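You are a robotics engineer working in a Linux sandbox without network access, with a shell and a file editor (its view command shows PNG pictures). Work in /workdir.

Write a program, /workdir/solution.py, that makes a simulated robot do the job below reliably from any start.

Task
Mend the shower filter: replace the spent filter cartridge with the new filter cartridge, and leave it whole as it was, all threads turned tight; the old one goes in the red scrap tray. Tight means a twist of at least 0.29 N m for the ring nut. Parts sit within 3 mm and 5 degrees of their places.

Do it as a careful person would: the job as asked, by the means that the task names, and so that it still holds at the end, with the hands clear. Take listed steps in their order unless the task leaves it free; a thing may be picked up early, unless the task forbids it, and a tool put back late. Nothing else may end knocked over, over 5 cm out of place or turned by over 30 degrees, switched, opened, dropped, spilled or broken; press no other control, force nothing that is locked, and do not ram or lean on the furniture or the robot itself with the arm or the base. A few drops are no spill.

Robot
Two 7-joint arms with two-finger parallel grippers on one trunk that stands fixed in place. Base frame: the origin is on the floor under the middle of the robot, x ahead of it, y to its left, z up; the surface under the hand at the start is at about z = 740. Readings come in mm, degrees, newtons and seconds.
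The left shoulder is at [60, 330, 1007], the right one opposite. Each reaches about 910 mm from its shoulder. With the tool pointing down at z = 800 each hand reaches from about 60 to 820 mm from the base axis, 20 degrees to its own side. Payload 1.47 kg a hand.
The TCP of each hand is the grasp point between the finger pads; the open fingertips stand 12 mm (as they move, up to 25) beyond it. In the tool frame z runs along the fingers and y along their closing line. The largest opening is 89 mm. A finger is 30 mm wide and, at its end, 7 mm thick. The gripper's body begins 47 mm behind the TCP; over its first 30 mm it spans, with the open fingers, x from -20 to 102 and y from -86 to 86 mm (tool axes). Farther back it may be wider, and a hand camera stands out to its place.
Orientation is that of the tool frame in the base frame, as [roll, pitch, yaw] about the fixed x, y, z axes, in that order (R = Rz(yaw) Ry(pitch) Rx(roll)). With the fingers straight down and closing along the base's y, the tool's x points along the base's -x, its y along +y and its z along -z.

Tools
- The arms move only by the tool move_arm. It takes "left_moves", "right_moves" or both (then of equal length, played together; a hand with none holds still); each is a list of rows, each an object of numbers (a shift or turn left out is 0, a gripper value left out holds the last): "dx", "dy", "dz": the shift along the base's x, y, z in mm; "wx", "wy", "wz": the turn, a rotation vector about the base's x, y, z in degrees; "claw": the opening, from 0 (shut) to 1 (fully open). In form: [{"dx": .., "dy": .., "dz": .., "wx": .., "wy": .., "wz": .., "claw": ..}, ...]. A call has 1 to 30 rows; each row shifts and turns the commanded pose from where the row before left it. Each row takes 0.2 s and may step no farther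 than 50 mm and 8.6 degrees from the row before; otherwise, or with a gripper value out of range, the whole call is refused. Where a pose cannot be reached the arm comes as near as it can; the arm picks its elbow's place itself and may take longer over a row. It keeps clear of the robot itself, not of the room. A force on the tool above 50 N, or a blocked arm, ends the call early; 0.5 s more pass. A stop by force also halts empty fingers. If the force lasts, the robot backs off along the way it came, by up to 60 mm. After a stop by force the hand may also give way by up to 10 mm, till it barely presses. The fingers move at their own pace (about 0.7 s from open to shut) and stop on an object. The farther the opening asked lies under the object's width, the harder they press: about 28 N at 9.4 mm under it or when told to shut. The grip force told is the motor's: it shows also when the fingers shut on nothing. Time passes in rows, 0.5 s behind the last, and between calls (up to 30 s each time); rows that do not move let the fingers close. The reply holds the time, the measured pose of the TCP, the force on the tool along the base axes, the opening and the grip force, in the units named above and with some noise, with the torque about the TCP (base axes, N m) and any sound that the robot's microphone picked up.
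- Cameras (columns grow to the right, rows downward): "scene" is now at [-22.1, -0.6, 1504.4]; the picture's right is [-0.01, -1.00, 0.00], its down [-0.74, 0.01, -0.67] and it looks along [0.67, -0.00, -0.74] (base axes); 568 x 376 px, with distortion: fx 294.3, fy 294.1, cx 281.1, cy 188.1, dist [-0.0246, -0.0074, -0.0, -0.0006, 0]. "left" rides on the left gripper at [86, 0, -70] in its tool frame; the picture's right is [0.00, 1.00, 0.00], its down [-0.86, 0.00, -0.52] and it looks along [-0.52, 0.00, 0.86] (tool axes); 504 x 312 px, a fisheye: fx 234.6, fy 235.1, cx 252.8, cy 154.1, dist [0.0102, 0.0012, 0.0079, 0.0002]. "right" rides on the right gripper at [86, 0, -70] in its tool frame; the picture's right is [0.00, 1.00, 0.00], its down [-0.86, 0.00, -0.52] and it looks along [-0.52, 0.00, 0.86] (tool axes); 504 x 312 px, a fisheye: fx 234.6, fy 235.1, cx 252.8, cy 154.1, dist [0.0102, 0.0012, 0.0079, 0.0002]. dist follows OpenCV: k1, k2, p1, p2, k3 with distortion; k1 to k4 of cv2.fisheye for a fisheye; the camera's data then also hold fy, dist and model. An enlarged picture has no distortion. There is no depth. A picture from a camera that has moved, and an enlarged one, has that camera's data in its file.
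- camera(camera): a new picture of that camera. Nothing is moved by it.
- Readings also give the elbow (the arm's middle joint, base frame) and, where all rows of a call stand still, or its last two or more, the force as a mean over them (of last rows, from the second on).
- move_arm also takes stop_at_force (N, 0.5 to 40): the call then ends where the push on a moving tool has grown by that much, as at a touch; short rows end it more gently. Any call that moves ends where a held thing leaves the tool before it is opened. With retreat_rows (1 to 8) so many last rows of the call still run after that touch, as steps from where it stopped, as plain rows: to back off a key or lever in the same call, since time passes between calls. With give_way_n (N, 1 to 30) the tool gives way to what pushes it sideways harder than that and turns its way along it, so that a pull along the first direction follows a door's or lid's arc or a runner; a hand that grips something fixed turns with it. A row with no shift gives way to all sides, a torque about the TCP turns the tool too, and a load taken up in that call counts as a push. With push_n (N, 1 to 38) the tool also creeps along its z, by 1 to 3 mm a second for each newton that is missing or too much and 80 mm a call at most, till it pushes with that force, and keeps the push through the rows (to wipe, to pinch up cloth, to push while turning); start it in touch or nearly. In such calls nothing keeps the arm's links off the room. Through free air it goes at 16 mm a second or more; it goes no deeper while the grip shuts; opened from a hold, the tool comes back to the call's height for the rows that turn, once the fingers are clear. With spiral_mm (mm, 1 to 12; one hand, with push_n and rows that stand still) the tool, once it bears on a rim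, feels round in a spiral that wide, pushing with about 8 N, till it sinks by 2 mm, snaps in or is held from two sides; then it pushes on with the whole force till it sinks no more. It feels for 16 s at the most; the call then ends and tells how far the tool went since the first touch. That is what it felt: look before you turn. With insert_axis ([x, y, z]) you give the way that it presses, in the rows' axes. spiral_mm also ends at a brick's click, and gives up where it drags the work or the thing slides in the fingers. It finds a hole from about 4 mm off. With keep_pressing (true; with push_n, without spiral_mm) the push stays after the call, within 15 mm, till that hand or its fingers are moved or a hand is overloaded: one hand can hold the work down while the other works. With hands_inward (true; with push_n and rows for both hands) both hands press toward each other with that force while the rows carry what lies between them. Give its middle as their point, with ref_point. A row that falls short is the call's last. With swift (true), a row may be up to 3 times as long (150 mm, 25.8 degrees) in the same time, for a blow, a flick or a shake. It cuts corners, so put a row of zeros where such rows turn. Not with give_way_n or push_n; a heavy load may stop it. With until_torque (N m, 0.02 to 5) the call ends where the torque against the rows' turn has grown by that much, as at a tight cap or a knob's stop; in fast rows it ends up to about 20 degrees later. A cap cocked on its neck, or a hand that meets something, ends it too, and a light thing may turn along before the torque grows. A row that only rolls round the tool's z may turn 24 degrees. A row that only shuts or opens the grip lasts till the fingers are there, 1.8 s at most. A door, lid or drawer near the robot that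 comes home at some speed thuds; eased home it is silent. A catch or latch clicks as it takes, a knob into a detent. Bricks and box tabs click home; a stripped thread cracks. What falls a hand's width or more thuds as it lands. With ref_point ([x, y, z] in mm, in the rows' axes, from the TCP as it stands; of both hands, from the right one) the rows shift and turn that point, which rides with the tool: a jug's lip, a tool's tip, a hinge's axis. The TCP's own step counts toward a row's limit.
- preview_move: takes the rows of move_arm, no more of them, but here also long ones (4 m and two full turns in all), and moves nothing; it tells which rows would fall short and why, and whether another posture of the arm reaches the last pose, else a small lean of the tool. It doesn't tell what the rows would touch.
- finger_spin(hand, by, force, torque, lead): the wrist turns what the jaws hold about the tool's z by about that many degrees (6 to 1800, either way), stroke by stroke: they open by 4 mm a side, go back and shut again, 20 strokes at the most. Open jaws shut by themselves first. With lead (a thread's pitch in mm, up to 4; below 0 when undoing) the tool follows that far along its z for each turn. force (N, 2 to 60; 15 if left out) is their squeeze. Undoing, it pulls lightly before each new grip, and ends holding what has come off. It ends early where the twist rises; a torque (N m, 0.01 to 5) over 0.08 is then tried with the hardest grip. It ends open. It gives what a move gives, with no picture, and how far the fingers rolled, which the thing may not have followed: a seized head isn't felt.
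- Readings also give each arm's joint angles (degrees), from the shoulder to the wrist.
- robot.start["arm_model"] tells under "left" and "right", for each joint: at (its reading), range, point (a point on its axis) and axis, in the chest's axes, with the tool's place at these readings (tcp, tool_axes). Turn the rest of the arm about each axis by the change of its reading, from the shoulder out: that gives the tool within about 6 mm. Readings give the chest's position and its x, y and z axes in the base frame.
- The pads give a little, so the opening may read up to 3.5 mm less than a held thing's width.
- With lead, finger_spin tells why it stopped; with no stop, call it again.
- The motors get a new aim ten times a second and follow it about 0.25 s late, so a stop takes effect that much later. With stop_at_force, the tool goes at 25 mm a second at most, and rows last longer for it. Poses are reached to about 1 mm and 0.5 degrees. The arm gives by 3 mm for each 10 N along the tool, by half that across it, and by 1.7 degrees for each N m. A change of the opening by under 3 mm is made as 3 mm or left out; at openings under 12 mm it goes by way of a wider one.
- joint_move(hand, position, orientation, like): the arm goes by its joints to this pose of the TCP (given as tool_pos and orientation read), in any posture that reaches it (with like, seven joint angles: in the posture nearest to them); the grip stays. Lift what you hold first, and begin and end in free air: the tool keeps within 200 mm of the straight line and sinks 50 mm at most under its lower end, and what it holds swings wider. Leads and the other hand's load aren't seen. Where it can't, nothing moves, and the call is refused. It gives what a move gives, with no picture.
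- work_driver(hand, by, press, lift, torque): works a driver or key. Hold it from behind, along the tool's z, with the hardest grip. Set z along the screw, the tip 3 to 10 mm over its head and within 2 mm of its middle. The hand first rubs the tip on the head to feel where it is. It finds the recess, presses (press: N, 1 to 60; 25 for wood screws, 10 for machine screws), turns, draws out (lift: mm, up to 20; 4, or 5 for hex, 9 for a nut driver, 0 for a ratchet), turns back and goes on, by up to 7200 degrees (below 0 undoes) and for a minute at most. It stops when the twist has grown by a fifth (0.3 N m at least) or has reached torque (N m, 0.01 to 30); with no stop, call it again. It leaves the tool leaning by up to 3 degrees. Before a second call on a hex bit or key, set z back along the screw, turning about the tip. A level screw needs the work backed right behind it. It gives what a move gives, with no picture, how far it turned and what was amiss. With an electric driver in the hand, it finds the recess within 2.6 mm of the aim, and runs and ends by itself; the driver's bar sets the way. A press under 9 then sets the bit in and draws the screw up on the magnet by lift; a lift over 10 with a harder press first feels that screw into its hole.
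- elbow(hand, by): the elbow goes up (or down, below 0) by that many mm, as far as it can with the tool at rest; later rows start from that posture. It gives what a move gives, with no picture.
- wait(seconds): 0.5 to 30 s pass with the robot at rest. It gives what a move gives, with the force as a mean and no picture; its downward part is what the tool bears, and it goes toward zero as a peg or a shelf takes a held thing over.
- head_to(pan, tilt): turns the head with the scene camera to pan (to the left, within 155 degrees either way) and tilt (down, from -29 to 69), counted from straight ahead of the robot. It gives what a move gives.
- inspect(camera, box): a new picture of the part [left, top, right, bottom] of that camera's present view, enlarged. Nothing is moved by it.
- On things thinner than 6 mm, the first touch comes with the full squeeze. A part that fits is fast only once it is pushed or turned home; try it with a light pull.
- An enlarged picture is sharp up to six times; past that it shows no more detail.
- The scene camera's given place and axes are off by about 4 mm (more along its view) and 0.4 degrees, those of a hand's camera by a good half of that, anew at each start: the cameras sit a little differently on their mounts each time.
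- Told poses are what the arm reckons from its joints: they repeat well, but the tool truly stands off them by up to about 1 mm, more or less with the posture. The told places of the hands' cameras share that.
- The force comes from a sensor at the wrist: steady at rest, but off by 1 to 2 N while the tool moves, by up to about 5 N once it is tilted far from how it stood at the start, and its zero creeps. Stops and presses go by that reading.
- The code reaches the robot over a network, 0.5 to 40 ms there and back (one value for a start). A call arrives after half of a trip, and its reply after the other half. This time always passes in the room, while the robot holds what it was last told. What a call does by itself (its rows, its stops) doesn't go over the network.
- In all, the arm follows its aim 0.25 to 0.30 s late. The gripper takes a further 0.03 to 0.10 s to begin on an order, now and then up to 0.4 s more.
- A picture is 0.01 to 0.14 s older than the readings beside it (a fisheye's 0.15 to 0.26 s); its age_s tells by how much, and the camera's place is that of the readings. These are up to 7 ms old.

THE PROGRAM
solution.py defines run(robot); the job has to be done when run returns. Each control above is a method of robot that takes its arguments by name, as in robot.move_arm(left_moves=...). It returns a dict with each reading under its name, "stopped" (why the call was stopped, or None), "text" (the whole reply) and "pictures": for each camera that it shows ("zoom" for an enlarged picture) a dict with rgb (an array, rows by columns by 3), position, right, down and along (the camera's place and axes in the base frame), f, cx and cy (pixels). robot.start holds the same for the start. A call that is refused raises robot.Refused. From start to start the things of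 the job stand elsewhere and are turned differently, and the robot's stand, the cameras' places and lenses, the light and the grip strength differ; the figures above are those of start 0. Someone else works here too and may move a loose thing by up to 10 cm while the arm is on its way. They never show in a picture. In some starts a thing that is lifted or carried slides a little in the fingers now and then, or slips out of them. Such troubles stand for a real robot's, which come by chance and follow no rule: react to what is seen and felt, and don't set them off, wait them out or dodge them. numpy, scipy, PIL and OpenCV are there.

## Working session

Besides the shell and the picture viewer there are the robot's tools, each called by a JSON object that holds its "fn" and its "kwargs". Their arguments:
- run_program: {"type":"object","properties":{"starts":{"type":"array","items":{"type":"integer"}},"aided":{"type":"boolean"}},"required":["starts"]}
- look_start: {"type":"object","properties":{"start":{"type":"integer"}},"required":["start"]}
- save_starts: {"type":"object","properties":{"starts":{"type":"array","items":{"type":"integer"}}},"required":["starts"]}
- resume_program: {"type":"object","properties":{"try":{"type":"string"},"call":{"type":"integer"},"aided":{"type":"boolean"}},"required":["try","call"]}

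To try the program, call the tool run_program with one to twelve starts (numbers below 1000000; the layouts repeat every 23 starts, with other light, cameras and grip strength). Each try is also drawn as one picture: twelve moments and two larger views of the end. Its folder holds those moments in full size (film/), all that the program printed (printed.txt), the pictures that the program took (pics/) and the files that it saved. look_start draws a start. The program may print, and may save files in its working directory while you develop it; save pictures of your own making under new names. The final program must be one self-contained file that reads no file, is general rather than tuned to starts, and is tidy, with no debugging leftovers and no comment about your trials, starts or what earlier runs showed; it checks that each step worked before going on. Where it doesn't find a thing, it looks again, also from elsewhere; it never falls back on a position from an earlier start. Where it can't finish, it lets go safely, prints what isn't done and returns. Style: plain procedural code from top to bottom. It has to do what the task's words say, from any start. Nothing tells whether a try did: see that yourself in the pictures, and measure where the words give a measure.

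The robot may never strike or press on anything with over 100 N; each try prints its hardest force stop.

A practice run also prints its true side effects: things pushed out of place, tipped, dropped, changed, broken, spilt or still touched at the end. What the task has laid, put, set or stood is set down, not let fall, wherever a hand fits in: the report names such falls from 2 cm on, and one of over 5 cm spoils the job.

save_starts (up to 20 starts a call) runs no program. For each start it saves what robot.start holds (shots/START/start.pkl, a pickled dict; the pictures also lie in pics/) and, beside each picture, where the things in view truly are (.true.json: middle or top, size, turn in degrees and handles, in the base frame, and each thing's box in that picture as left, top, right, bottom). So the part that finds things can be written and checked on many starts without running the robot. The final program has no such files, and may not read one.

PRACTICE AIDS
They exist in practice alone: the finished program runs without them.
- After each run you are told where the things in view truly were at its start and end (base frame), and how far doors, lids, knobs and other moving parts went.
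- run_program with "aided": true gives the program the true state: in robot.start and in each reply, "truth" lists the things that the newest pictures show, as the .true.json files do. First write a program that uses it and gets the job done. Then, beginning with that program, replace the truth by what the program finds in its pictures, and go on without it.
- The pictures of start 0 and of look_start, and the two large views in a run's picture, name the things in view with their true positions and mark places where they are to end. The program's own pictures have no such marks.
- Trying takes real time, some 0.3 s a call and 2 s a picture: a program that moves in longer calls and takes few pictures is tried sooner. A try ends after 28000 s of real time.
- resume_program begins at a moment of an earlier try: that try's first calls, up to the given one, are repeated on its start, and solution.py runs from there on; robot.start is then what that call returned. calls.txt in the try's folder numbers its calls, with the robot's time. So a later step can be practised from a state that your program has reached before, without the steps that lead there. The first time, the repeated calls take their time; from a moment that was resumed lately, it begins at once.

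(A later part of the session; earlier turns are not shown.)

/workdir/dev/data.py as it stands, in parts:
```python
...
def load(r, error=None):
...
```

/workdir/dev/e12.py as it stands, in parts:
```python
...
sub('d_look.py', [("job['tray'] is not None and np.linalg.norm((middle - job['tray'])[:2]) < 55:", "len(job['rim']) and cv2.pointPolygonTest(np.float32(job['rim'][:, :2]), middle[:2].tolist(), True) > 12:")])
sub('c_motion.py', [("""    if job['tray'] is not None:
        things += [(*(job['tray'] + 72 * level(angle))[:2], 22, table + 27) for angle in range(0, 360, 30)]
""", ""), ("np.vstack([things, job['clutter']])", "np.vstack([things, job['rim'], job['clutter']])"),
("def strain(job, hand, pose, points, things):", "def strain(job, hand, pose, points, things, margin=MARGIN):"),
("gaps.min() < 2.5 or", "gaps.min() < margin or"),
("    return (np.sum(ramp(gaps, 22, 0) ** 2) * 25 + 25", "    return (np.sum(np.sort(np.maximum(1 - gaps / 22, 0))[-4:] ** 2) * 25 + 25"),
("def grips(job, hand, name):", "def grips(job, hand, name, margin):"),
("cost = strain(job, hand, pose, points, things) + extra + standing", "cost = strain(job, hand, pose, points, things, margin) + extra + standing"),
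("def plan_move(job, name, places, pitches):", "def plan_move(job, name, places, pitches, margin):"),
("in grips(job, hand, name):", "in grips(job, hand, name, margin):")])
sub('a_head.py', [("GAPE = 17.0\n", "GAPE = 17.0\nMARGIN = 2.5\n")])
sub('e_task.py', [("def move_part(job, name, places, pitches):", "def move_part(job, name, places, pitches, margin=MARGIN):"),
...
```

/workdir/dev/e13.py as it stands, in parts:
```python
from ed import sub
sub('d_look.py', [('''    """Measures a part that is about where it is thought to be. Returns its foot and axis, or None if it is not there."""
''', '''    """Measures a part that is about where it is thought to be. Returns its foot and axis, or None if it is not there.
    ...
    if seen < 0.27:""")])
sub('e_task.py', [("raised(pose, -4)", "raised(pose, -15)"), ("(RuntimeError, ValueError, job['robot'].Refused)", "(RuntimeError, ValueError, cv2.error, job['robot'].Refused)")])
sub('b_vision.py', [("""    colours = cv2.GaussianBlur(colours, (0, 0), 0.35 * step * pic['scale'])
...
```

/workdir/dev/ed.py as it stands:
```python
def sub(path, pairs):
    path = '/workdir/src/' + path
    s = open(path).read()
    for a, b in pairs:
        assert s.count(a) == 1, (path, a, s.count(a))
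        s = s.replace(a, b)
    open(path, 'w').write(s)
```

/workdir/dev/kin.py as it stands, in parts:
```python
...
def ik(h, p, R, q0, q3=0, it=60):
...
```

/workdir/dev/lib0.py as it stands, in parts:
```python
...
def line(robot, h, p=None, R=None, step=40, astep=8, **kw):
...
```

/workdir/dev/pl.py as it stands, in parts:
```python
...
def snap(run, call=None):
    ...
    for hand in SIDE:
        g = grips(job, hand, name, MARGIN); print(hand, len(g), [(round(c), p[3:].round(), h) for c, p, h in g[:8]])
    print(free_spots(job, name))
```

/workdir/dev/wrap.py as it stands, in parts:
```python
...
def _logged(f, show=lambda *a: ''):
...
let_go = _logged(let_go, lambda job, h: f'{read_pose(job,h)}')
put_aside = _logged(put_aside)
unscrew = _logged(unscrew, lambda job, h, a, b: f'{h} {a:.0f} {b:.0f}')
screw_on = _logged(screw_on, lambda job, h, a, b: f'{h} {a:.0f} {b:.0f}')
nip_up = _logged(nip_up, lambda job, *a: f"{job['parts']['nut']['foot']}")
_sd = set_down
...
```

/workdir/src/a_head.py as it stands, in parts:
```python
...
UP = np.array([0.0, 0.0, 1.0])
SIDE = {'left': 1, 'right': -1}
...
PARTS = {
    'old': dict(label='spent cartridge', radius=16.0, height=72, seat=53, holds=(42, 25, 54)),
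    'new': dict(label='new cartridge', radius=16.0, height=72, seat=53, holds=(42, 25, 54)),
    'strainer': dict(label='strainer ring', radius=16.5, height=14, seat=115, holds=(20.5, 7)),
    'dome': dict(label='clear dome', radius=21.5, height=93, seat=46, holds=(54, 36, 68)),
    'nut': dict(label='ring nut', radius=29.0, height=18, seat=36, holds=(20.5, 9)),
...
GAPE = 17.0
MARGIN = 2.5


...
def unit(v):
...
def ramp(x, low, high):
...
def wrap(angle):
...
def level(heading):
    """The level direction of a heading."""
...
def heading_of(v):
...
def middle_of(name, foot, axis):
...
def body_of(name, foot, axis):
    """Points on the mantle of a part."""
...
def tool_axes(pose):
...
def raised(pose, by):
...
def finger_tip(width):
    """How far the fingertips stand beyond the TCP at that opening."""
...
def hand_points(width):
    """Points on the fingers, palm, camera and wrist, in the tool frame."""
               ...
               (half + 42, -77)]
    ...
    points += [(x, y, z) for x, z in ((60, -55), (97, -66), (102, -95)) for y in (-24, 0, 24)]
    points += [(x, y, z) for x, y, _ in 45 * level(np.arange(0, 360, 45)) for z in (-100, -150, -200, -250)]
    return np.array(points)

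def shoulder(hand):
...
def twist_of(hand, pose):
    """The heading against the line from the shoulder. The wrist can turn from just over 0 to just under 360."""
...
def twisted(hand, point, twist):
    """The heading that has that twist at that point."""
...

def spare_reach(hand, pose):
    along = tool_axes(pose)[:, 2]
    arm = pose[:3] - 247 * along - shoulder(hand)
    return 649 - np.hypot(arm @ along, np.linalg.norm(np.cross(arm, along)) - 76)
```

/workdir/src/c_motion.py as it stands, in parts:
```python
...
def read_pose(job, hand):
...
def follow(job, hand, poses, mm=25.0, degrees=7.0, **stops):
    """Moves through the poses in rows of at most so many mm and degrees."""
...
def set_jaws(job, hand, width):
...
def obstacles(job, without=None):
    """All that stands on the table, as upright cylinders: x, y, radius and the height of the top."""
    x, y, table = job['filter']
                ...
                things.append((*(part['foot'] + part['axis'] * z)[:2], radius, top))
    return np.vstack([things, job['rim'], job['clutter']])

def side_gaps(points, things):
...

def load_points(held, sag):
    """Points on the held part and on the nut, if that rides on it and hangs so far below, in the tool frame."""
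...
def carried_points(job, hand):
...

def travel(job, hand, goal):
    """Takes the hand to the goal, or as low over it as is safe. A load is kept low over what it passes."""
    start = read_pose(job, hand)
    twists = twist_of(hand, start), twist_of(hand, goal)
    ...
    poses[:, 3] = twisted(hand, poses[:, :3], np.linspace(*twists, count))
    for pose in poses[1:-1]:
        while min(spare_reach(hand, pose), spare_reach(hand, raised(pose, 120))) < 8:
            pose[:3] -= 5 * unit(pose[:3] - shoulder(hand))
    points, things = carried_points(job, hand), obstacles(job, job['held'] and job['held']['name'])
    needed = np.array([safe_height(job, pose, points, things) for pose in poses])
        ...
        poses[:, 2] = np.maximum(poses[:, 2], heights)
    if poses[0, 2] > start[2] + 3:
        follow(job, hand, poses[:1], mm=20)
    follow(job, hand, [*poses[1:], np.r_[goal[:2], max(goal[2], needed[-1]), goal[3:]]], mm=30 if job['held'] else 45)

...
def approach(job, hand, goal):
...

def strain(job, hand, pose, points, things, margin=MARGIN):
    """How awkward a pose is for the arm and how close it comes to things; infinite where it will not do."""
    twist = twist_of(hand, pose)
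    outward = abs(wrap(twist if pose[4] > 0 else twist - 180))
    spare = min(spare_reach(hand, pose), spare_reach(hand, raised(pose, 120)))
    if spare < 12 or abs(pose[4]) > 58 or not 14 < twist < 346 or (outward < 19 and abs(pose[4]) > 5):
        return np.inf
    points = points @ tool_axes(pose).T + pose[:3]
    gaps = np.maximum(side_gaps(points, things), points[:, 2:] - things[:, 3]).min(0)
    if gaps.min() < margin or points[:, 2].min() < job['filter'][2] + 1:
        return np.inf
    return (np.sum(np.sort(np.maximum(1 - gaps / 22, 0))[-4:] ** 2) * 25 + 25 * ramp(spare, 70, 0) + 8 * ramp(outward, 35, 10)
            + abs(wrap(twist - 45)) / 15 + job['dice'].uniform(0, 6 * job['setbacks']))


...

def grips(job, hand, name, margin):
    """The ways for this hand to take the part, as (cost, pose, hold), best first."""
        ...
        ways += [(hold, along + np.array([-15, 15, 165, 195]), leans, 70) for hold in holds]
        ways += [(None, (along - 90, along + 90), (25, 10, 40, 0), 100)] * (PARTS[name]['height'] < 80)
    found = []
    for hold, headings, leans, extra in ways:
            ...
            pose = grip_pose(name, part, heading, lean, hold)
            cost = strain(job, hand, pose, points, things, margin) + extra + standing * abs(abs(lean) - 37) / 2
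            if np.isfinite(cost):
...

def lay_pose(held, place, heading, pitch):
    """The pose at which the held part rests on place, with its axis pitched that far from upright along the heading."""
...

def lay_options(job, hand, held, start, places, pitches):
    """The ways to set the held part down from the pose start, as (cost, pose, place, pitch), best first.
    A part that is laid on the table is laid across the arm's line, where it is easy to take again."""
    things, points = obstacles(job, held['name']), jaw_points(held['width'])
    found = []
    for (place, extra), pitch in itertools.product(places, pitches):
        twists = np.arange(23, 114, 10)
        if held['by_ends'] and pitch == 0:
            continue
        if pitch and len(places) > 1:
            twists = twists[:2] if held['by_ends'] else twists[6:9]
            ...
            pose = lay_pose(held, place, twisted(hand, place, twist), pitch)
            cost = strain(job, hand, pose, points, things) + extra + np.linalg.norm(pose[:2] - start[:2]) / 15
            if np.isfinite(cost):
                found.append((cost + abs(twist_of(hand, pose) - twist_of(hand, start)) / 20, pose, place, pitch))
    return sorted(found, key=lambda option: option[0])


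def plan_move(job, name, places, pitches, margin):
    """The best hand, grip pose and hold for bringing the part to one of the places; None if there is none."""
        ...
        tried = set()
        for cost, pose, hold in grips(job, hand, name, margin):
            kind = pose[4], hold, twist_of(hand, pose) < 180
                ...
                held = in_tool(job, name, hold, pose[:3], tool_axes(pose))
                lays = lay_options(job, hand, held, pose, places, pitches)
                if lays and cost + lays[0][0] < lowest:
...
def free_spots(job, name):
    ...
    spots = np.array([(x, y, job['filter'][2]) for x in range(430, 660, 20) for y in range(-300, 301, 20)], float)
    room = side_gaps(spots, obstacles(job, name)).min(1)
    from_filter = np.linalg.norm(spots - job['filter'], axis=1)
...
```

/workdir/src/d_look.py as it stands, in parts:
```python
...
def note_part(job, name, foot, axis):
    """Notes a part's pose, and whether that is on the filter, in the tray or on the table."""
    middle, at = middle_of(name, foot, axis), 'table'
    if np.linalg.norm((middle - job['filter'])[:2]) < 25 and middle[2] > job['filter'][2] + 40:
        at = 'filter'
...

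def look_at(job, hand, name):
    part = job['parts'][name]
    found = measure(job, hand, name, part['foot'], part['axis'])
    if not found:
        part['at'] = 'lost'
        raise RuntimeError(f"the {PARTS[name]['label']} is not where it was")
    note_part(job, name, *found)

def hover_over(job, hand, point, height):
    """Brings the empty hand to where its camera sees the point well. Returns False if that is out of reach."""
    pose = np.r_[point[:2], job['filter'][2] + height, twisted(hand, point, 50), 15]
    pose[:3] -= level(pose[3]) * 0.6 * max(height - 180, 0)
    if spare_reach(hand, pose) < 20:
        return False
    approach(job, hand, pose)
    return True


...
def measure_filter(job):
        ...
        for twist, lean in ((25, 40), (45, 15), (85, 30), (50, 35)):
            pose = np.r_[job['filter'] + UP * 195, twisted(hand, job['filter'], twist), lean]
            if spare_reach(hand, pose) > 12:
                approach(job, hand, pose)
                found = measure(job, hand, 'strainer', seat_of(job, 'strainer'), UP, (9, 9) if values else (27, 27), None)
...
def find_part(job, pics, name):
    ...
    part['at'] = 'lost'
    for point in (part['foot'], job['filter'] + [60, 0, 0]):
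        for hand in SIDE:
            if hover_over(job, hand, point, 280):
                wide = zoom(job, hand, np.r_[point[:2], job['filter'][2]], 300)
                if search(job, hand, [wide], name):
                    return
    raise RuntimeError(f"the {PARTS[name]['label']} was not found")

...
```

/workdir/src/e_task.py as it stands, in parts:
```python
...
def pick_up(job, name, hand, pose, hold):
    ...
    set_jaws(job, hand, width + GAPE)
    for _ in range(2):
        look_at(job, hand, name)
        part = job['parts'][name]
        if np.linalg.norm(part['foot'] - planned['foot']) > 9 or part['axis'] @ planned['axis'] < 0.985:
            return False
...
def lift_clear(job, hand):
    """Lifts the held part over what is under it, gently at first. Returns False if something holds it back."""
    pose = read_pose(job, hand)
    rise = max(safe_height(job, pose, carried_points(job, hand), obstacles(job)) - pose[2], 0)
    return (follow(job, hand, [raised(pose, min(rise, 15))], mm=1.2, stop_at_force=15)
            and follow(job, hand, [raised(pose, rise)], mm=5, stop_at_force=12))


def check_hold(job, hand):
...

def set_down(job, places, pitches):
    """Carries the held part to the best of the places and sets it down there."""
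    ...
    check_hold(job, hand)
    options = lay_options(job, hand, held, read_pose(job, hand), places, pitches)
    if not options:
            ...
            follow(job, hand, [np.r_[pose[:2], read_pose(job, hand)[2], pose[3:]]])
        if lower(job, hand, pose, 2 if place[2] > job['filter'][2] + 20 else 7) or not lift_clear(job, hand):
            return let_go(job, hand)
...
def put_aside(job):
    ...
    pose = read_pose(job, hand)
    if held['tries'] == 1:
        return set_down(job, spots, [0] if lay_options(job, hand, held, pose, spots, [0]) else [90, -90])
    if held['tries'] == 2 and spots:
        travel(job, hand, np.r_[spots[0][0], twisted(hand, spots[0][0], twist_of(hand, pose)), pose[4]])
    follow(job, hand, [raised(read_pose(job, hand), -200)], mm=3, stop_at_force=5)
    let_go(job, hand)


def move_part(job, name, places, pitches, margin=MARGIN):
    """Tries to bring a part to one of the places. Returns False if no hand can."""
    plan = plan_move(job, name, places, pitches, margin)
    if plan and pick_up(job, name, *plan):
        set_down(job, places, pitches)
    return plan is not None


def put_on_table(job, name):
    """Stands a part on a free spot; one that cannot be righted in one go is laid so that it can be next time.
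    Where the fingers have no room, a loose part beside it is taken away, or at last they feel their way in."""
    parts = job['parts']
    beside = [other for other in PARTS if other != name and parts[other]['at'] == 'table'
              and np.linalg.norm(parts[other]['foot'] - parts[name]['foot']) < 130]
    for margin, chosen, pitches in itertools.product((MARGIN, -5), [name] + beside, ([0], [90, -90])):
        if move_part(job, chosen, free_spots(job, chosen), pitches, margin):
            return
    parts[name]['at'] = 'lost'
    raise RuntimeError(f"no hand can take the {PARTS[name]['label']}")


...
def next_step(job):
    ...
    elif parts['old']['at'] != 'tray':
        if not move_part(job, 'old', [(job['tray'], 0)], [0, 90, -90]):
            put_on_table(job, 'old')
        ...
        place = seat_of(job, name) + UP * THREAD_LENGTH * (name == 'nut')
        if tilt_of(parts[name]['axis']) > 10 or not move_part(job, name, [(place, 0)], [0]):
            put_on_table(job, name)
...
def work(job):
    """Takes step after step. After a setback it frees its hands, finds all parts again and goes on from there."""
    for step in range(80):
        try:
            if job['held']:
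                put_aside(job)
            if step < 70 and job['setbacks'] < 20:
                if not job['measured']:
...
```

View /workdir/m0.png

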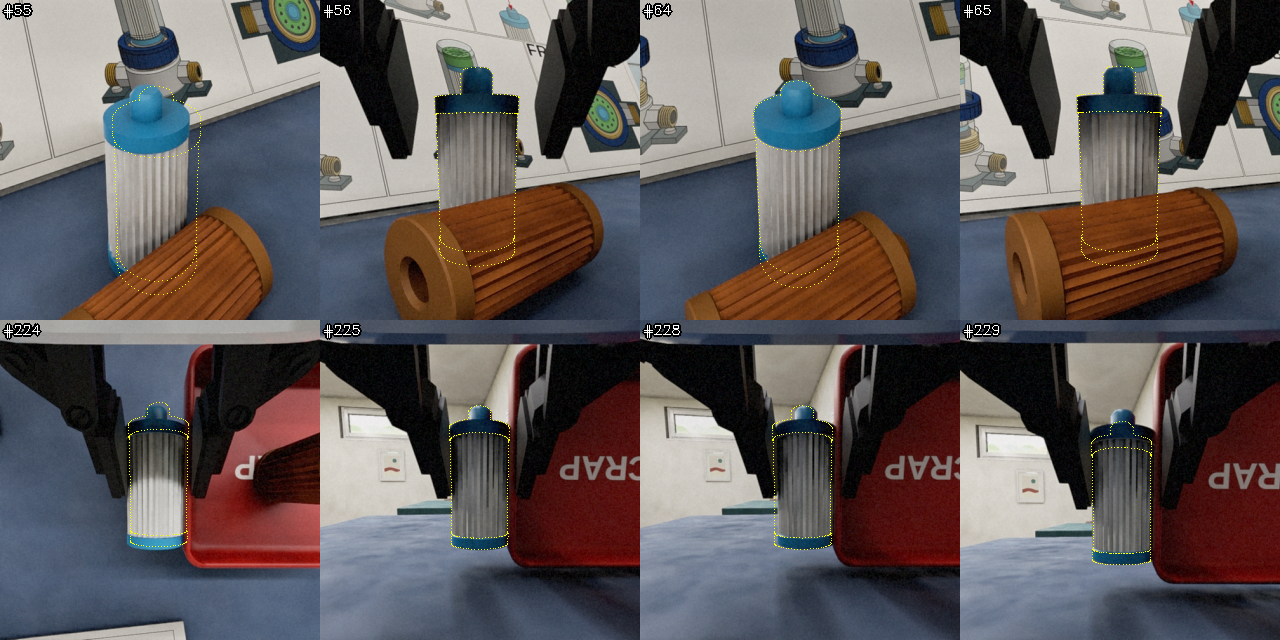

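```bash
cd /workdir && cp -r src dev/src_bak1 && cd dev && cat > e16.py <<'E'
from ed import sub
sub('a_head.py', [
("""    points += [(x, y, z) for x, y, _ in 45 * level(np.arange(0, 360, 45)) for z in (-100, -150, -200, -250)]
""", """    points += [(x, y, z) for x, y, _ in 47 * level(np.arange(0, 360, 30)) for z in range(-90, -270, -25)]
"""),
("MARGIN = 2.5\n", ""),
])
sub('c_motion.py', [
('''    """All that stands on the table, as upright cylinders: x, y, radius and the height of the top."""''',
 '''    """The filter, the parts and the tray's rim, as upright cylinders: x, y, radius and the height of the top."""'''),
("return np.vstack([things, job['rim'], job['clutter']])", "return np.vstack([things, job['rim']])"),
('''def load_points(held, sag):''', '''def gaps_to(job, points, things):
    """How near the points come to each of the things and to the clutter."""
    things = np.vstack([things, job['clutter']])
    return np.maximum(side_gaps(points, things), points[:, 2:] - things[:, 3]).min(0)


def load_points(held, sag):'''),
('''def travel(job, hand, goal):
    """Takes the hand to the goal, or as low over it as is safe. A load is kept low over what it passes."""
''', '''def drawn_in(job, hand, pose):
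    """The pose, drawn toward the shoulder till the hand is in reach, with room to rise, and clear of the clutter."""
    pose, points = pose.copy(), carried_points(job, hand) @ tool_axes(pose).T
    while spare_reach(hand, pose) < 8 or side_gaps(points + pose[:3], job['clutter']).min(initial=np.inf) < 8:
        pose[:3] -= 5 * unit(pose[:3] - shoulder(hand))
    return pose


def travel(job, hand, goal):
    """Takes the hand to the goal, or as low over it as is safe. A load is kept low over what it passes."""
'''),
('''    for pose in poses[1:-1]:
        while min(spare_reach(hand, pose), spare_reach(hand, raised(pose, 120))) < 8:
            pose[:3] -= 5 * unit(pose[:3] - shoulder(hand))
''', '''    for pose in poses[1:-1]:
        pose[:] = drawn_in(job, hand, pose)
'''),
('''    if poses[0, 2] > start[2] + 3:
        follow(job, hand, poses[:1], mm=20)
''', '''    if poses[0, 2] > start[2] + 3:
        follow(job, hand, poses[:1] if spare_reach(hand, start) > 0 else [drawn_in(job, hand, poses[0])], mm=20)
'''),
("def strain(job, hand, pose, points, things, margin=MARGIN):", "def strain(job, hand, pose, points, things):"),
("""    spare = min(spare_reach(hand, pose), spare_reach(hand, raised(pose, 120)))
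    if spare < 12""", """    spare = spare_reach(hand, pose)
    if spare < 12"""),
("""    gaps = np.maximum(side_gaps(points, things), points[:, 2:] - things[:, 3]).min(0)
    if gaps.min() < margin or points[:, 2].min() < job['filter'][2] + 1:
        return np.inf
    return (np.sum(np.sort(np.maximum(1 - gaps / 22, 0))[-4:] ** 2) * 25 + 25 * ramp(spare, 70, 0) + 8 * ramp(outward, 35, 10)
            + abs(wrap(twist - 45)) / 15 + job['dice'].uniform(0, 6 * job['setbacks']))
""", """    gaps = gaps_to(job, points, things)
    if gaps.min() < 2.5 or points[:, 2].min() < job['filter'][2] + 1:
        return np.inf
    crowding = np.sum(ramp(np.sort(gaps)[:4], 22, 0) ** 2)
    return (25 * crowding + 25 * ramp(spare, 70, 0) + 8 * ramp(outward, 35, 10) + abs(wrap(twist - 45)) / 15
            + job['dice'].uniform(0, 6 * job['setbacks']))
"""),
("def grips(job, hand, name, margin):", "def grips(job, hand, name):"),
("""        ways += [(None, (along - 90, along + 90), (25, 10, 40, 0), 100)] * (PARTS[name]['height'] < 80)
""", """        if PARTS[name]['height'] < 80:
            ways += [(None, (along - 90 + skew, along + 90 + skew), (25, 10, 40, 0), 100 + 3 * abs(skew))
                     for skew in (0, -11, 11)]
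"""),
("strain(job, hand, pose, points, things, margin) + extra", "strain(job, hand, pose, points, things) + extra"),
('''def lay_options(job, hand, held, start, places, pitches):
    """The ways to set the held part down from the pose start, as (cost, pose, place, pitch), best first.
    A part that is laid on the table is laid across the arm's line, where it is easy to take again."""
''', '''def lay_options(job, hand, held, start, places):
    """The ways to set the held part down from the pose start, as (cost, pose, place, pitch), best first.
    Off the filter, one that is hard to right may be laid down: across the arm's line, where it is easy to take."""
'''),
("""    for (place, extra), pitch in itertools.product(places, pitches):
        twists = np.arange(23, 114, 10)
        if held['by_ends'] and pitch == 0:
            continue
""", """    for (place, extra), pitch in itertools.product(places, (0, 90, -90)):
        twists = np.arange(23, 114, 10)
        if (is_raised(job, place) if pitch else held['by_ends']):
            continue
"""),
("""            cost = strain(job, hand, pose, points, things) + extra + np.linalg.norm(pose[:2] - start[:2]) / 15
            if np.isfinite(cost):
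                found.append((cost + abs(twist_of(hand, pose) - twist_of(hand, start)) / 20, pose, place, pitch))
""", """            way = np.linalg.norm(pose[:2] - start[:2]) / 15 + abs(twist_of(hand, pose) - twist_of(hand, start)) / 20
            cost = strain(job, hand, pose, points, things) + extra + way + abs(pitch)
            if np.isfinite(cost):
                found.append((cost, pose, place, pitch))
"""),
('''def lay_pose(held, place, heading, pitch):''', '''def is_raised(job, place):
    return place[2] > job['filter'][2] + 20


def lay_pose(held, place, heading, pitch):'''),
("def plan_move(job, name, places, pitches, margin):", "def plan_move(job, name, places):"),
("in grips(job, hand, name, margin):", "in grips(job, hand, name):"),
("lay_options(job, hand, held, pose, places, pitches)", "lay_options(job, hand, held, pose, places)"),
("room = side_gaps(spots, obstacles(job, name)).min(1)", "room = side_gaps(spots, np.vstack([obstacles(job, name), job['clutter']])).min(1)"),
])
s = open('/workdir/src/c_motion.py').read()
s += '''

def plan_shove(job, name):
    """How shut fingers can best shove a part toward the open table: the hand, its first and its last pose; or None."""
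    part, others, everything = job['parts'][name], obstacles(job, name), obstacles(job)
    body, points = body_of(name, part['foot'], part['axis']), hand_points(0)
    middle = body.mean(0)
    toward = unit([500, middle[1] / 2, middle[2]] - middle)
    best, lowest = None, np.inf
    for way in level(heading_of(part['axis']) + np.arange(0, 360, 45)):
        if gaps_to(job, body + 25 * way, others).min() < min(gaps_to(job, body, others).min(), 0) - 4:
            continue
        for hand, twist, lean, gap in itertools.product(SIDE, range(23, 340, 35), (10, 25, 45), (20, 35, 50)):
            first = np.r_[middle + way * (np.min((body - middle) @ way) - gap), twisted(hand, middle, twist), lean]
            first[:3] -= tool_axes(first)[:, 2] * finger_tip(0)
            first[2] = job['filter'][2] + 4 - np.min(points @ tool_axes(first)[2])
            last = first + [*way * (gap + 30), 0, 0]
            cost = strain(job, hand, first, points, everything) + lean + gap - 150 * way @ toward
            if cost < lowest:
                cost += np.mean([strain(job, hand, pose, points, others) for pose in np.linspace(first, last, 5)[1:]])
                if cost < lowest:
                    best, lowest = (hand, first, last), cost
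    return best
'''
open('/workdir/src/c_motion.py', 'w').write(s)
sub('a_head.py', [
('''def spare_reach(hand, pose):
    along = tool_axes(pose)[:, 2]
    arm = pose[:3] - 247 * along - shoulder(hand)
    return 649 - np.hypot(arm @ along, np.linalg.norm(np.cross(arm, along)) - 76)
''', '''def spare_reach(hand, pose):
    """How much farther the arm could stretch, at the pose or on the way up from it."""
    along = tool_axes(pose)[:, 2]
    arms = pose[:3] - 247 * along - shoulder(hand) + np.outer([0, 120], UP)
    return 649 - np.hypot(arms @ along, np.linalg.norm(np.cross(arms, along), axis=1) - 76).max()
'''),
] if 'def spare_reach' in open('/workdir/src/a_head.py').read() else [])
E
python3 e16.py; grep -n "def spare_reach\|def hand_points" ../src/*.py
```

```text
../src/a_head.py:92:def hand_points(width):
../src/a_head.py:118:def spare_reach(hand, pose):
```

```bash
cd /workdir/dev && cat > e17.py <<'E'
from ed import sub
sub('d_look.py', [
('''    middle, at = middle_of(name, foot, axis), 'table'
''', '''    foot = foot + UP * max(job['filter'][2] - body_of(name, foot, axis)[:, 2].min(), 0)
    middle, at = middle_of(name, foot, axis), 'table'
'''),
('''    """Brings the empty hand to where its camera sees the point well. Returns False if that is out of reach."""
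''', '''    """Brings the empty hand to where its camera sees the point well."""
'''),
('''    if spare_reach(hand, pose) < 20:
        return False
    approach(job, hand, pose)
    return True
''', '''    approach(job, hand, drawn_in(job, hand, pose))
'''),
('''            pose = np.r_[job['filter'] + UP * 195, twisted(hand, job['filter'], twist), lean]
            if spare_reach(hand, pose) > 12:
''', '''            pose = drawn_in(job, hand, np.r_[job['filter'] + UP * 195, twisted(hand, job['filter'], twist), lean])
            if np.linalg.norm((pose[:3] - job['filter'])[:2]) < 40:
'''),
('''    for point in (part['foot'], job['filter'] + [60, 0, 0]):
        for hand in SIDE:
            if hover_over(job, hand, point, 280):
                wide = zoom(job, hand, np.r_[point[:2], job['filter'][2]], 300)
                if search(job, hand, [wide], name):
                    return
''', '''    for point, hand in itertools.product((part['foot'], job['filter'] + [60, 0, 0]), SIDE):
        hover_over(job, hand, point, 280)
        if search(job, hand, [zoom(job, hand, np.r_[point[:2], job['filter'][2]], 300)], name):
            return
'''),
])
sub('e_task.py', [
('''    for _ in range(2):
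        look_at(job, hand, name)
        part = job['parts'][name]
''', '''    look_at(job, hand, name)
    for closer in (False, True):
        found = closer and measure(job, hand, name, job['parts'][name]['foot'], job['parts'][name]['axis'])
        if found:
            note_part(job, name, *found)
        part = job['parts'][name]
'''),
("def set_down(job, places, pitches):", "def set_down(job, places):"),
("lay_options(job, hand, held, read_pose(job, hand), places, pitches)", "lay_options(job, hand, held, read_pose(job, hand), places)"),
("2 if place[2] > job['filter'][2] + 20 else 7", "2 if is_raised(job, place) else 7"),
('''    pose = read_pose(job, hand)
    if held['tries'] == 1:
        return set_down(job, spots, [0] if lay_options(job, hand, held, pose, spots, [0]) else [90, -90])
    if held['tries'] == 2 and spots:
        travel(job, hand, np.r_[spots[0][0], twisted(hand, spots[0][0], twist_of(hand, pose)), pose[4]])
''', '''    if held['tries'] == 1:
        return set_down(job, spots)
    if held['tries'] == 2 and spots:
        pose = read_pose(job, hand)
        spot = min((place for place, _ in spots), key=lambda place: np.linalg.norm(place - shoulder(hand)))
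        travel(job, hand, drawn_in(job, hand, np.r_[spot, twisted(hand, spot, twist_of(hand, pose)), pose[4]]))
'''),
('''def move_part(job, name, places, pitches, margin=MARGIN):''', '''def move_part(job, name, places):'''),
('''    plan = plan_move(job, name, places, pitches, margin)
    if plan and pick_up(job, name, *plan):
        set_down(job, places, pitches)
    return plan is not None
''', '''    plan = plan_move(job, name, places)
    if plan and pick_up(job, name, *plan):
        set_down(job, places)
    return plan is not None


def shove(job, name):
    """Shoves a part that no hand can grip a little way toward the open table."""
    plan = job['parts'][name]['at'] == 'table' and plan_shove(job, name)
    job['parts'][name]['at'] = 'lost'
    if not plan:
        raise RuntimeError(f"no hand can take the {PARTS[name]['label']}")
    hand, first, last = plan
    approach(job, hand, first)
    set_jaws(job, hand, 0)
    if not follow(job, hand, [first], mm=5, stop_at_force=7):
        raise RuntimeError(f"the fingers met something on their way to the {PARTS[name]['label']}")
    follow(job, hand, [last], mm=3, stop_at_force=7)
    follow(job, hand, [first])
'''),
('''    Where the fingers have no room, a loose part beside it is taken away, or at last they feel their way in."""
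''', '''    Where the fingers have no room, a loose part beside it is taken away, or else it is shoved."""
'''),
('''    for margin, chosen, pitches in itertools.product((MARGIN, -5), [name] + beside, ([0], [90, -90])):
        if move_part(job, chosen, free_spots(job, chosen), pitches, margin):
            return
    parts[name]['at'] = 'lost'
    raise RuntimeError(f"no hand can take the {PARTS[name]['label']}")
''', '''    if not any(move_part(job, chosen, free_spots(job, chosen)) for chosen in [name] + beside):
        shove(job, name)
'''),
("move_part(job, 'old', [(job['tray'], 0)], [0, 90, -90])", "move_part(job, 'old', [(job['tray'], 0)])"),
("move_part(job, name, [(place, 0)], [0])", "move_part(job, name, [(place, 0)])"),
('''    for step in range(80):
        try:
''', '''    for step in range(80):
        if job['setbacks'] > 24:
            break
        try:
'''),
])
s = open('wrap.py').read()
s = s.replace("put_aside = _logged(put_aside)", "put_aside = _logged(put_aside)\n_ps = plan_shove\ndef plan_shove(job, n):\n    p = _ps(job, n); print('shove', n, p); return p")
open('wrap.py','w').write(s)
E
python3 e17.py; sed -i 's/, MARGIN)/)/' pl.py; cat x_stage.py; cat > e18.py <<'E'
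from pl import *
for run, call, name in (('033_start13', 366, 'old'), ('033_start7', 660, 'new'), ('033_start7', 436, 'old'), ('033_start11', 547, 'strainer')):
    job = snap(run, call); p = job['parts'][name]; note_part(job, name, p['foot'], p['axis'])
    t = time.time(); print(run, name, middle_of(name, p['foot'], p['axis']), heading_of(p['axis']), plan_move(job, name, free_spots(job, name)), time.time()-t)
    t = time.time(); print('  shove', plan_shove(job, name), time.time()-t)
E
python3 e18.py
```

```text
_steps = []
def views(job, name):
    p = job['parts'][name]
    for hand, h in (('right', 150), ('left', 150)):
        if hover_over(job, hand, middle_of(name, p['foot'], p['axis']), h):
            measure(job, hand, name, p['foot'], p['axis'])
def flip(job, name):
    p = job['parts'][name]; p['foot'] = p['foot']+p['axis']*PARTS[name]['height']; p['axis'] = -p['axis']
_rwr, _ns = right_way_round, next_step
def blind(job, name):
    global right_way_round
    right_way_round = lambda pic, name, foot, axis: (foot, axis)
    try:
        flip(job, name); put_on_table(job, name)
    finally:
        right_way_round = _rwr; job['parts'][name]['at'] = 'lost'; job['parts'][name]['foot'] = job['parts'][name]['foot']+[20, 0, 0]
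def next_step(job):
    k = len(_steps); _steps.append(1)
    print('STEP', k, {n: (p['at'], round(tilt_of(p['axis']))) for n, p in job['parts'].items()})
    if k in (0, 1): blind(job, 'strainer')
    elif k in (2, 3): blind(job, 'nut')
    elif k == 4: print(move_part(job, 'dome', free_spots(job, 'dome'), [90, -90])); job['parts']['dome']['at'] = 'lost';  job['parts']['dome']['foot'] = job['parts']['dome']['foot']+[20, 0, 0]
    else: return _ns(job)
    return True
033_start13 old [808.09 124.4  756.68] 78.51543338912694 None 0.08003091812133789
  shove None 0.08655953407287598
033_start7 new [757.99  29.64 756.3 ] -179.920326206045 None 0.2845804691314697
  shove ('right', array([787.96, -11.21, 772.51,   4.26,  25.  ]), array([752.56,  24.1 , 772.51,   4.26,  25.  ])) 0.4318554401397705
033_start7 old [ 749.85 -107.26  756.22] 151.6379753827985 None 0.2559034824371338
  shove None 0.4740440845489502
033_start11 strainer [732.7  -14.76 754.28] 86.37411551556748 ('right', array([732.  , -25.83, 770.99, 266.37, -50.  ]), 7) 1.23026704788208
  shove ('right', array([ 769.75,  -72.26,  773.29, -312.89,   25.  ]), array([ 716.88,  -12.22,  773.29, -312.89,   25.  ])) 0.43889284133911133
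```

```bash
cd /workdir/dev && cat kin.py | head -60; python3 - <<'E'
import pickle
s=pickle.load(open('/workdir/shots/0/start.pkl','rb'))
print([ (j['range']) for j in s['arm_model']['left']['joints']] if 'joints' in s['arm_model']['left'] else s['arm_model']['left'])
E
```

```text
import numpy as np, pickle
from scipy.spatial.transform import Rotation as Rot
from lib0 import down, uvec
st = pickle.load(open('/workdir/shots/0/start.pkl','rb'))
def rot(a, t):
    K = np.array([[0,-a[2],a[1]],[a[2],0,-a[0]],[-a[1],a[0],0]])
    return np.eye(3)+np.sin(t)*K+(1-np.cos(t))*K@K
def fk(h, q):
    m = st['arm_model'][h]; R = np.eye(3); t = np.array([0,0,1007.]); P=[]; A=[]
    for p, a, d in zip(m['point'], m['axis'], np.radians(np.array(q)-m['at'])):
        p = np.array(p); a = np.array(a)/np.linalg.norm(a)
        P.append(R@p+t); A.append(R@a)
        Q = rot(a, d); t = t+R@(p-Q@p); R = R@Q
    return R@m['tcp']+t, R@np.array(m['tool_axes']).T, np.array(P), np.array(A)
def ik(h, p, R, q0, q3=0, it=60):
    q = np.array(q0, float); q[2] = q3; free=[0,1,3,4,5,6]; Rm = R.as_matrix()
    for i in range(it):
        x, M, P, A = fk(h, q)
        e = np.r_[(p-x)/300, Rot.from_matrix(Rm@M.T).as_rotvec()]
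        if np.linalg.norm(e) < 1e-4: return (q+180)%360-180
        J = np.c_[np.cross(A, x-P)/300, A].T[:, free]
        dq = J.T@np.linalg.solve(J@J.T+1e-4*np.eye(6), e)
        q[free] += np.degrees(dq*min(1, .4/np.abs(dq).max()))
    return None
if __name__ == '__main__':
    np.set_printoptions(precision=0, suppress=True, linewidth=150)
    print(fk('right',[2.5, 65.8, -1.2, 56.8, -124.3, -56.9, -104.9])[0])
    for h, C in (('right',[658,-100]),('right',[708,100]),('left',[658,100])):
      for q3 in (0,-40):
        print(h, C, q3)
        for az in range(-60,100,20):
            if h=='left': az=-az
            p = np.array([*C,799.])-8*uvec(az); R = down(az,45)
            a = ik(h,p,R,[20,40,0,100,10,40,-150],q3)
            if a is None: print(az,None); continue
            b = ik(h,p,R,[a[0],a[1],a[2],a[3],a[4]+180,-a[5],a[6]+180],q3)
            print(az,a,b)
{'at': [39.57, -16.71, -3.86, 106.0, -1.1, 90.64, -144.16], 'range': [[-175.0, 175.0], [-116.0, 118.0], [-175.0, 175.0], [-3.0, 181.0], [-175.0, 175.0], [-95.0, 178.0], [-175.0, 175.0]], 'point': [[60.0, 330.0, 0.0], [60.0, 330.0, 0.0], [-4.9, 383.7, 280.6], [36.0, 354.4, 295.7], [313.7, 155.6, 377.2], [313.7, 155.6, 377.2], [375.3, 111.0, 280.2]], 'axis': [[0.0, 0.0, -1.0], [0.637, 0.7709, 0.0], [0.2216, -0.1831, -0.9578], [0.5859, 0.8102, -0.0193], [-0.8104, 0.5858, -0.0117], [0.5858, 0.8105, -0.0001], [-0.0004, 0.0005, 1.0]], 'slides': [False, False, False, False, False, False, False], 'tcp': [375.4, 110.9, 130.4], 'tool_axes': [[-1.0, 0.0003, -0.0004], [0.0003, 1.0, -0.0005], [0.0004, -0.0005, -1.0]]}
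```

```bash
cd /workdir/dev && cat > e19.py <<'E'
from pl import *
import kin
np.set_printoptions(precision=0)
for d in (480, 560, 640, 720, 780):
  for lean in (25, 45):
    row = []
    for twist in (8, 12, 15, 19, 23):
        P = shoulder('left')+d*level(-15.0); P[2] = 772
        pose = np.r_[P, twisted('left', P, twist), lean]
        q = kin.ik('left', P, Rotation.from_matrix(tool_axes(pose)), [15, 30, 0, 90, 0, 40, twist-180])
        row.append('%s' % (None if q is None else q[4:]))
    print(d, lean, 'spare %.0f' % spare_reach('left', pose), *row)
E
python3 e19.py
```

```text
480 25 spare 323 None [-80.   2. -97.] [-79.   3. -94.] [-77.   6. -91.] [-75.   8. -88.]
480 45 spare 366 [-162.   19.  -11.] [-153.   20.  -16.] [-147.   21.  -20.] [-139.   23.  -23.] [-132.   25.  -27.]
560 25 spare 246 [ -42.    2. -135.] [ -48.    4. -125.] [ -51.    6. -119.] [ -53.    8. -113.] [ -54.   11. -108.]
560 45 spare 290 [-156.   13.  -18.] [-146.   14.  -25.] [-139.   16.  -29.] [-131.   18.  -34.] [-124.   20.  -37.]
640 25 spare 167 [ -19.    9. -155.] [ -26.   10. -145.] [ -30.   12. -138.] [ -34.   14. -130.] [ -36.   16. -124.]
640 45 spare 213 [ 23. -27. 170.] [-131.    9.  -42.] [-124.   11.  -46.] [-117.   14.  -50.] [-110.   17.  -52.]
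720 25 spare 88 [ -10.   19. -163.] [ -15.   20. -155.] [ -18.   21. -149.] [ -22.   23. -142.] [ -24.   25. -136.]
720 45 spare 135 [ 47. -16. 146.] [-101.    6.  -74.] [-98.   9. -74.] [-94.  12. -74.] [-90.  16. -74.]
780 25 spare 29 [  -7.   30. -166.] [ -10.   31. -159.] [ -13.   32. -155.] [ -15.   34. -148.] [ -18.   36. -143.]
780 45 spare 76 [ -67.    3. -111.] [ -70.    7. -104.] [ -71.    9. -100.] [-71.  13. -97.] [-70.  17. -94.]
```

```bash
cd /workdir/dev && cat > e20.py <<'E'
from ed import sub
s = open('/workdir/src/c_motion.py').read()
s = s[:s.index('def plan_shove')] + '''def plan_shove(job, name):
    """How shut fingers can best shove a part toward the open table: the hand, its first and its last pose; or None."""
    part, others, everything = job['parts'][name], obstacles(job, name), obstacles(job)
    body, points = body_of(name, part['foot'], part['axis']), hand_points(0)
    middle = body.mean(0)
    toward = unit([500, middle[1] / 2, middle[2]] - middle)
    best, lowest = None, np.inf
    for way in level(heading_of(part['axis']) + np.arange(0, 360, 45)):
        jam = min(gaps_to(job, body, others).min(), 0) - gaps_to(job, body + 25 * way, others).min()
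        choices = itertools.product(SIDE, range(23, 340, 35), (10, 25, 45), (20, 35, 50), (0, -9, 9))
        for hand, twist, lean, gap, aside in choices if jam < 10 else []:
            tip = middle + way * (np.min((body - middle) @ way) - gap) + aside * np.cross(way, UP)
            first = np.r_[tip, twisted(hand, tip, twist), lean]
            first[:3] -= tool_axes(first)[:, 2] * finger_tip(0)
            first[2] = job['filter'][2] + 10 - np.min(points @ tool_axes(first)[2])
            last = first + [*way * (gap + 30), 0, 0]
            cost = lean + gap + 3 * abs(aside) + 15 * max(jam, 0) - 150 * way @ toward
            cost += strain(job, hand, first, points, everything)
            if cost < lowest:
                cost += np.mean([strain(job, hand, pose, points, others) for pose in np.linspace(first, last, 5)[1:]])
            if cost < lowest:
                best, lowest = (hand, first, last), cost
    return best
'''
open('/workdir/src/c_motion.py', 'w').write(s)
sub('c_motion.py', [
("""    outward = abs(wrap(twist if pose[4] > 0 else twist - 180))
    spare = spare_reach(hand, pose)
    if spare < 12 or abs(pose[4]) > 58 or not 14 < twist < 346 or (outward < 19 and abs(pose[4]) > 5):
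""", """    outward, spare = abs(wrap(twist if pose[4] > 0 else twist - 180)), spare_reach(hand, pose)
    wrist_straight = outward < 19 and abs(pose[4]) + spare / 10 > 36
    if spare < 12 or abs(pose[4]) > 58 or not 10 < twist < 350 or wrist_straight:
"""),
])
E
python3 e20.py; python3 e18.py
cat > cover2.py <<'E'
"""Where can dropped parts be taken? green grip, blue by ends, orange shove only, red nothing"""
from pl import *
import copy
job0 = snap(sys.argv[1], int(sys.argv[2])); name = sys.argv[3]; lying = sys.argv[4] == 'lie'
rng = np.random.default_rng(0); F = job0['filter']; r, h = PARTS[name]['radius'], PARTS[name]['height']
for n in job0['parts']:
    if job0['parts'][n]['at'] != 'filter' or n in ('dome', 'nut', name): job0['parts'][n]['at'] = 'lost'
job0['parts']['nut' if name != 'nut' else 'dome']['foot'] = np.array([0., 0, 0]); job0['setbacks'] = 0
things = np.vstack([obstacles(job0, name), job0['clutter']])
im = np.full((640, 640, 3), 255, np.uint8)
px = lambda p: (int(320-(p[1]-F[1]-80)*1.0), int(600-(p[0]-430)*1.0))
for t in things: cv2.circle(im, px(t), int(t[2]*1.0), (150,150,150), 1)
def clear(m, axis):
    b = body_of(name, m-axis*h/2, axis)
    return np.maximum(side_gaps(b, things), b[:, 2:]-things[:, 3]).min() > 0.5
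count = dict(grip=0, ends=0, shove=0, none=0); n = 0
C = job0['clutter'][job0['clutter'][:,0]<900]; C = C[np.argsort(C[:,1])]
while n < int(sys.argv[5]):
    m = F+[rng.uniform(-130, 160), rng.uniform(-150, 330), r if lying else h/2]
    axis = level(rng.uniform(0, 360)) if lying else UP
    if not clear(m, axis) or np.linalg.norm((m-job0['tray'])[:2]) < 72 or m[0] > np.interp(m[1], C[:,1], C[:,0]): continue
    if lying:
        for k in range(int(rng.uniform(0, 60))):
            if clear(m+2*np.cross(axis, UP), axis): m = m+2*np.cross(axis, UP)
    job = copy.deepcopy(job0); job['parts'][name] = dict(at='table', foot=m-axis*h/2, axis=axis)
    g = grips(job, 'left', name)+grips(job, 'right', name); s = None if g else plan_shove(job, name)
    kind = 'shove' if s else 'none' if not g else 'ends' if all(x[2] is None for x in g) else 'grip'
    col = dict(grip=(0,170,0), ends=(255,120,0), shove=(0,160,255), none=(0,0,255))[kind]
    n += 1; count[kind] += 1
    if lying: cv2.line(im, px(m-axis*h/2), px(m+axis*h/2), col, 2)
    if s: cv2.arrowedLine(im, px(m), px(m+s[2][:3]-s[1][:3]), (0,0,0), 1)
    cv2.circle(im, px(m), 4, col, -1)
print(name, count); cv2.putText(im, name+' '+sys.argv[4], (10, 30), 0, 1, (0,0,0), 2); cv2.imwrite(sys.argv[6], im)
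E
(python3 cover2.py 033_start7 436 old lie 120 /tmp/c0.png; python3 cover2.py 033_start7 436 dome lie 100 /tmp/c1.png) & (python3 cover2.py 033_start11 547 strainer lie 120 /tmp/c2.png;  python3 cover2.py 033_start11 547 old lie 120 /tmp/c3.png); wait
python3 -c "
import cv2, numpy as np
a=[cv2.imread('/tmp/c%d.png'%i)[60:620] for i in range(4)]; cv2.imwrite('/workdir/m0.png', np.vstack([np.hstack(a[:2]),np.hstack(a[2:])]))"
```

```text
033_start13 old [808.09 124.4  756.68] 78.51543338912694 None 0.07507538795471191
  shove ('left', array([768.29, 177.52, 777.92, 325.55,  25.  ]), array([795.9 , 135.83, 777.92, 325.55,  25.  ])) 0.5491809844970703
033_start7 new [757.99  29.64 756.3 ] -179.920326206045 None 0.21369194984436035
  shove ('right', array([ 784.6 ,  -24.09,  778.51, -314.83,   25.  ]), array([ 749.2 ,   11.22,  778.51, -314.83,   25.  ])) 1.4665510654449463
033_start7 old [ 749.85 -107.26  756.22] 151.6379753827985 None 0.23050522804260254
  shove ('right', array([ 817.21, -154.07,  778.51, -324.64,   25.  ]), array([ 746.81, -116.06,  778.51, -324.64,   25.  ])) 1.1684186458587646
033_start11 strainer [732.7  -14.76 754.28] 86.37411551556748 ('right', array([732.91, -11.51, 771.68, 266.37, -45.  ]), 20.5) 1.1523802280426025
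  shove ('right', array([766.49, -64.26, 779.29,  -2.69,  25.  ]), array([713.61,  -4.23, 779.29,  -2.69,  25.  ])) 1.274932622909546
strainer {'grip': 85, 'ends': 21, 'shove': 14, 'none': 0}
old {'grip': 111, 'ends': 6, 'shove': 3, 'none': 0}
old {'grip': 97, 'ends': 13, 'shove': 10, 'none': 0}
dome {'grip': 92, 'ends': 0, 'shove': 8, 'none': 0}
```

View /workdir/m0.png

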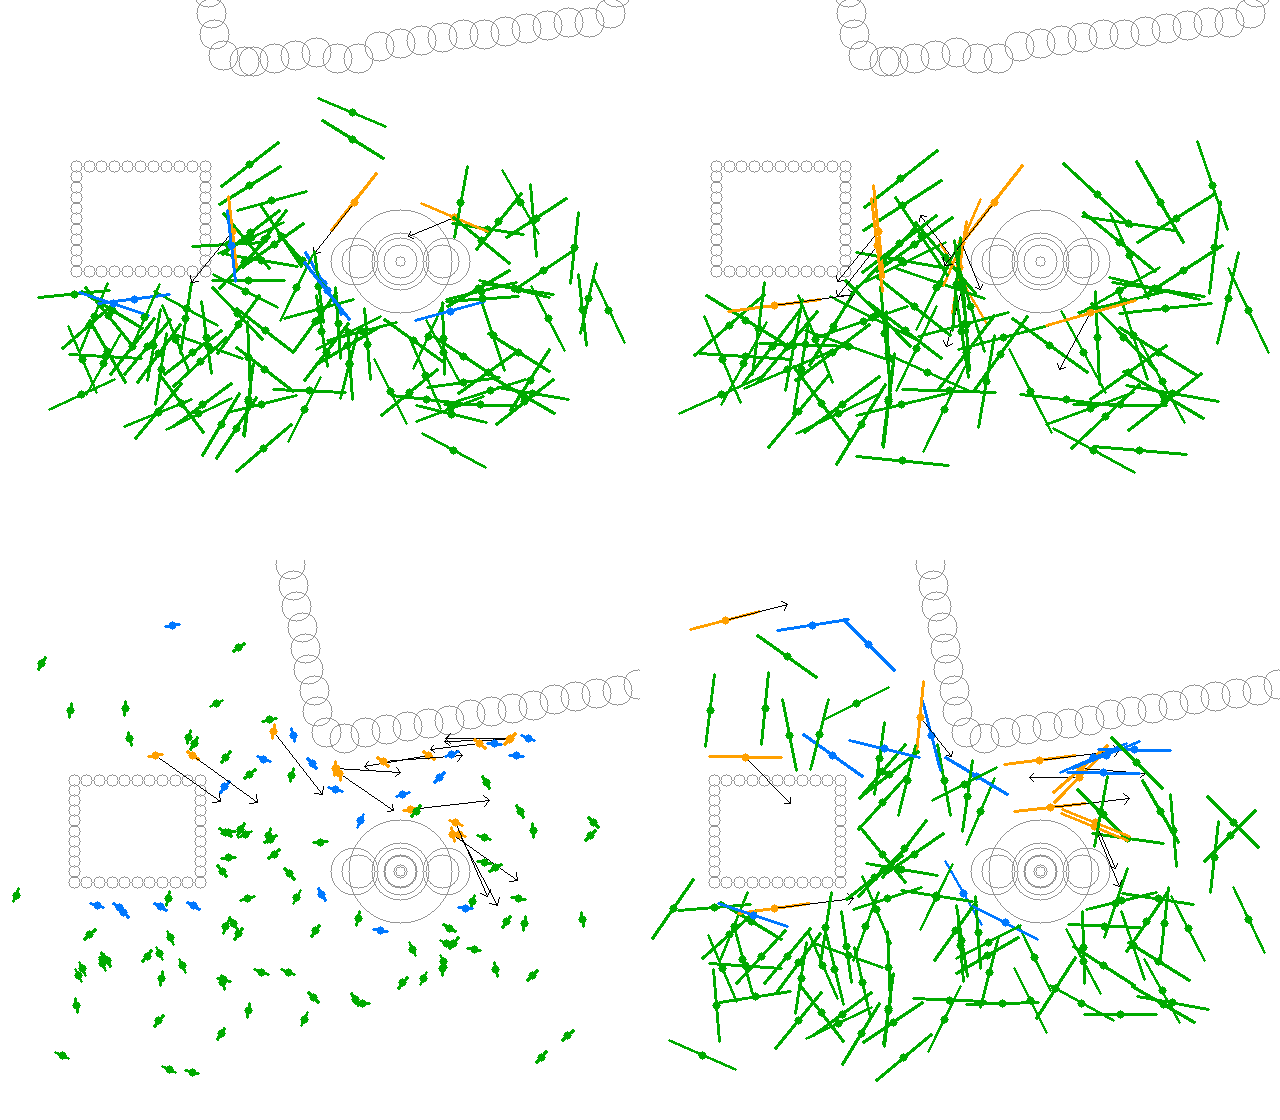

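```bash
cd /workdir/dev && cat > e21.py <<'E'
from ed import sub
sub('c_motion.py', [
("""        jam = min(gaps_to(job, body, others).min(), 0) - gaps_to(job, body + 25 * way, others).min()
""", """        gaps = [gaps_to(job, body + along * way, others).min() for along in range(0, 26, 5)]
        jam = max(min(gaps[0], 0) - min(gaps), 0)
"""),
("15 * max(jam, 0)", "30 * jam"),
])
E
python3 e21.py; python3 e18.py; python3 build.py dev "" 033_start13 366
```

```text
033_start13 old [808.09 124.4  756.68] 78.51543338912694 None 0.0769052505493164
  shove ('left', array([768.29, 177.52, 777.92, 325.55,  25.  ]), array([795.9 , 135.83, 777.92, 325.55,  25.  ])) 0.5433714389801025
033_start7 new [757.99  29.64 756.3 ] -179.920326206045 None 0.21808576583862305
  shove ('right', array([ 784.6 ,  -24.09,  778.51, -314.83,   25.  ]), array([ 749.2 ,   11.22,  778.51, -314.83,   25.  ])) 1.486192226409912
033_start7 old [ 749.85 -107.26  756.22] 151.6379753827985 None 0.23145174980163574
  shove ('right', array([ 817.21, -154.07,  778.51, -324.64,   25.  ]), array([ 746.81, -116.06,  778.51, -324.64,   25.  ])) 1.1829040050506592
033_start11 strainer [732.7  -14.76 754.28] 86.37411551556748 ('right', array([732.91, -11.51, 771.68, 266.37, -45.  ]), 20.5) 1.1512107849121094
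  shove ('right', array([766.49, -64.26, 779.29,  -2.69,  25.  ]), array([713.61,  -4.23, 779.29,  -2.69,  25.  ])) 1.2498455047607422
1292 lines
```

{"fn": "resume_program", "kwargs": {"try": "033_start13", "call": 366, "aided": true}}

```text
start 13: the program ran to its end; ended at 698 s after 251 calls; force stops 0; side effects: none; picture: runs/034_start13/film.png
truly, at the start (base frame, mm): new filter cartridge middle [623.0, -231.0, 776.0], turned 154.0 degrees; strainer ring middle [658.0, 0.0, 862.0], turned -90.0 degrees; clear filter dome middle [658.0, 0.0, 832.0], turned -90.0 degrees; ring nut middle [658.0, 0.0, 785.0], turned -90.0 degrees; spent filter cartridge middle [658.0, 0.0, 829.0], turned -90.0 degrees; scrap top [698.0, 260.0, 744.0], turned -90.0 degrees
truly, at the end (base frame, mm): 
Setback: no hand can take the spent cartridge.
Setback: no hand can take the spent cartridge.
Setback: no hand can take the spent cartridge.
Setback: no hand can take the spent cartridge.
Setback: no hand can take the spent cartridge.
Setback: no hand can take the spent cartridge.
Setback: no hand can take the spent cartridge.
Setback: no hand can take the spent cartridge.
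Setback: no hand can take the spent cartridge.
Setback: no hand can take the spent cartridge.
Setback: no hand can take the spent cartridge.
Setback: no hand can take the spent cartridge.
Setback: no hand can take the spent cartridge.
Setback: no hand can take the spent cartridge.
Setback: no hand can take the spent cartridge.
Setback: no hand can take the spent cartridge.
Not done: the new cartridge is not in its place; the strainer ring is not in its place; the clear do
END t=589 cpu=115 made slips=0
```

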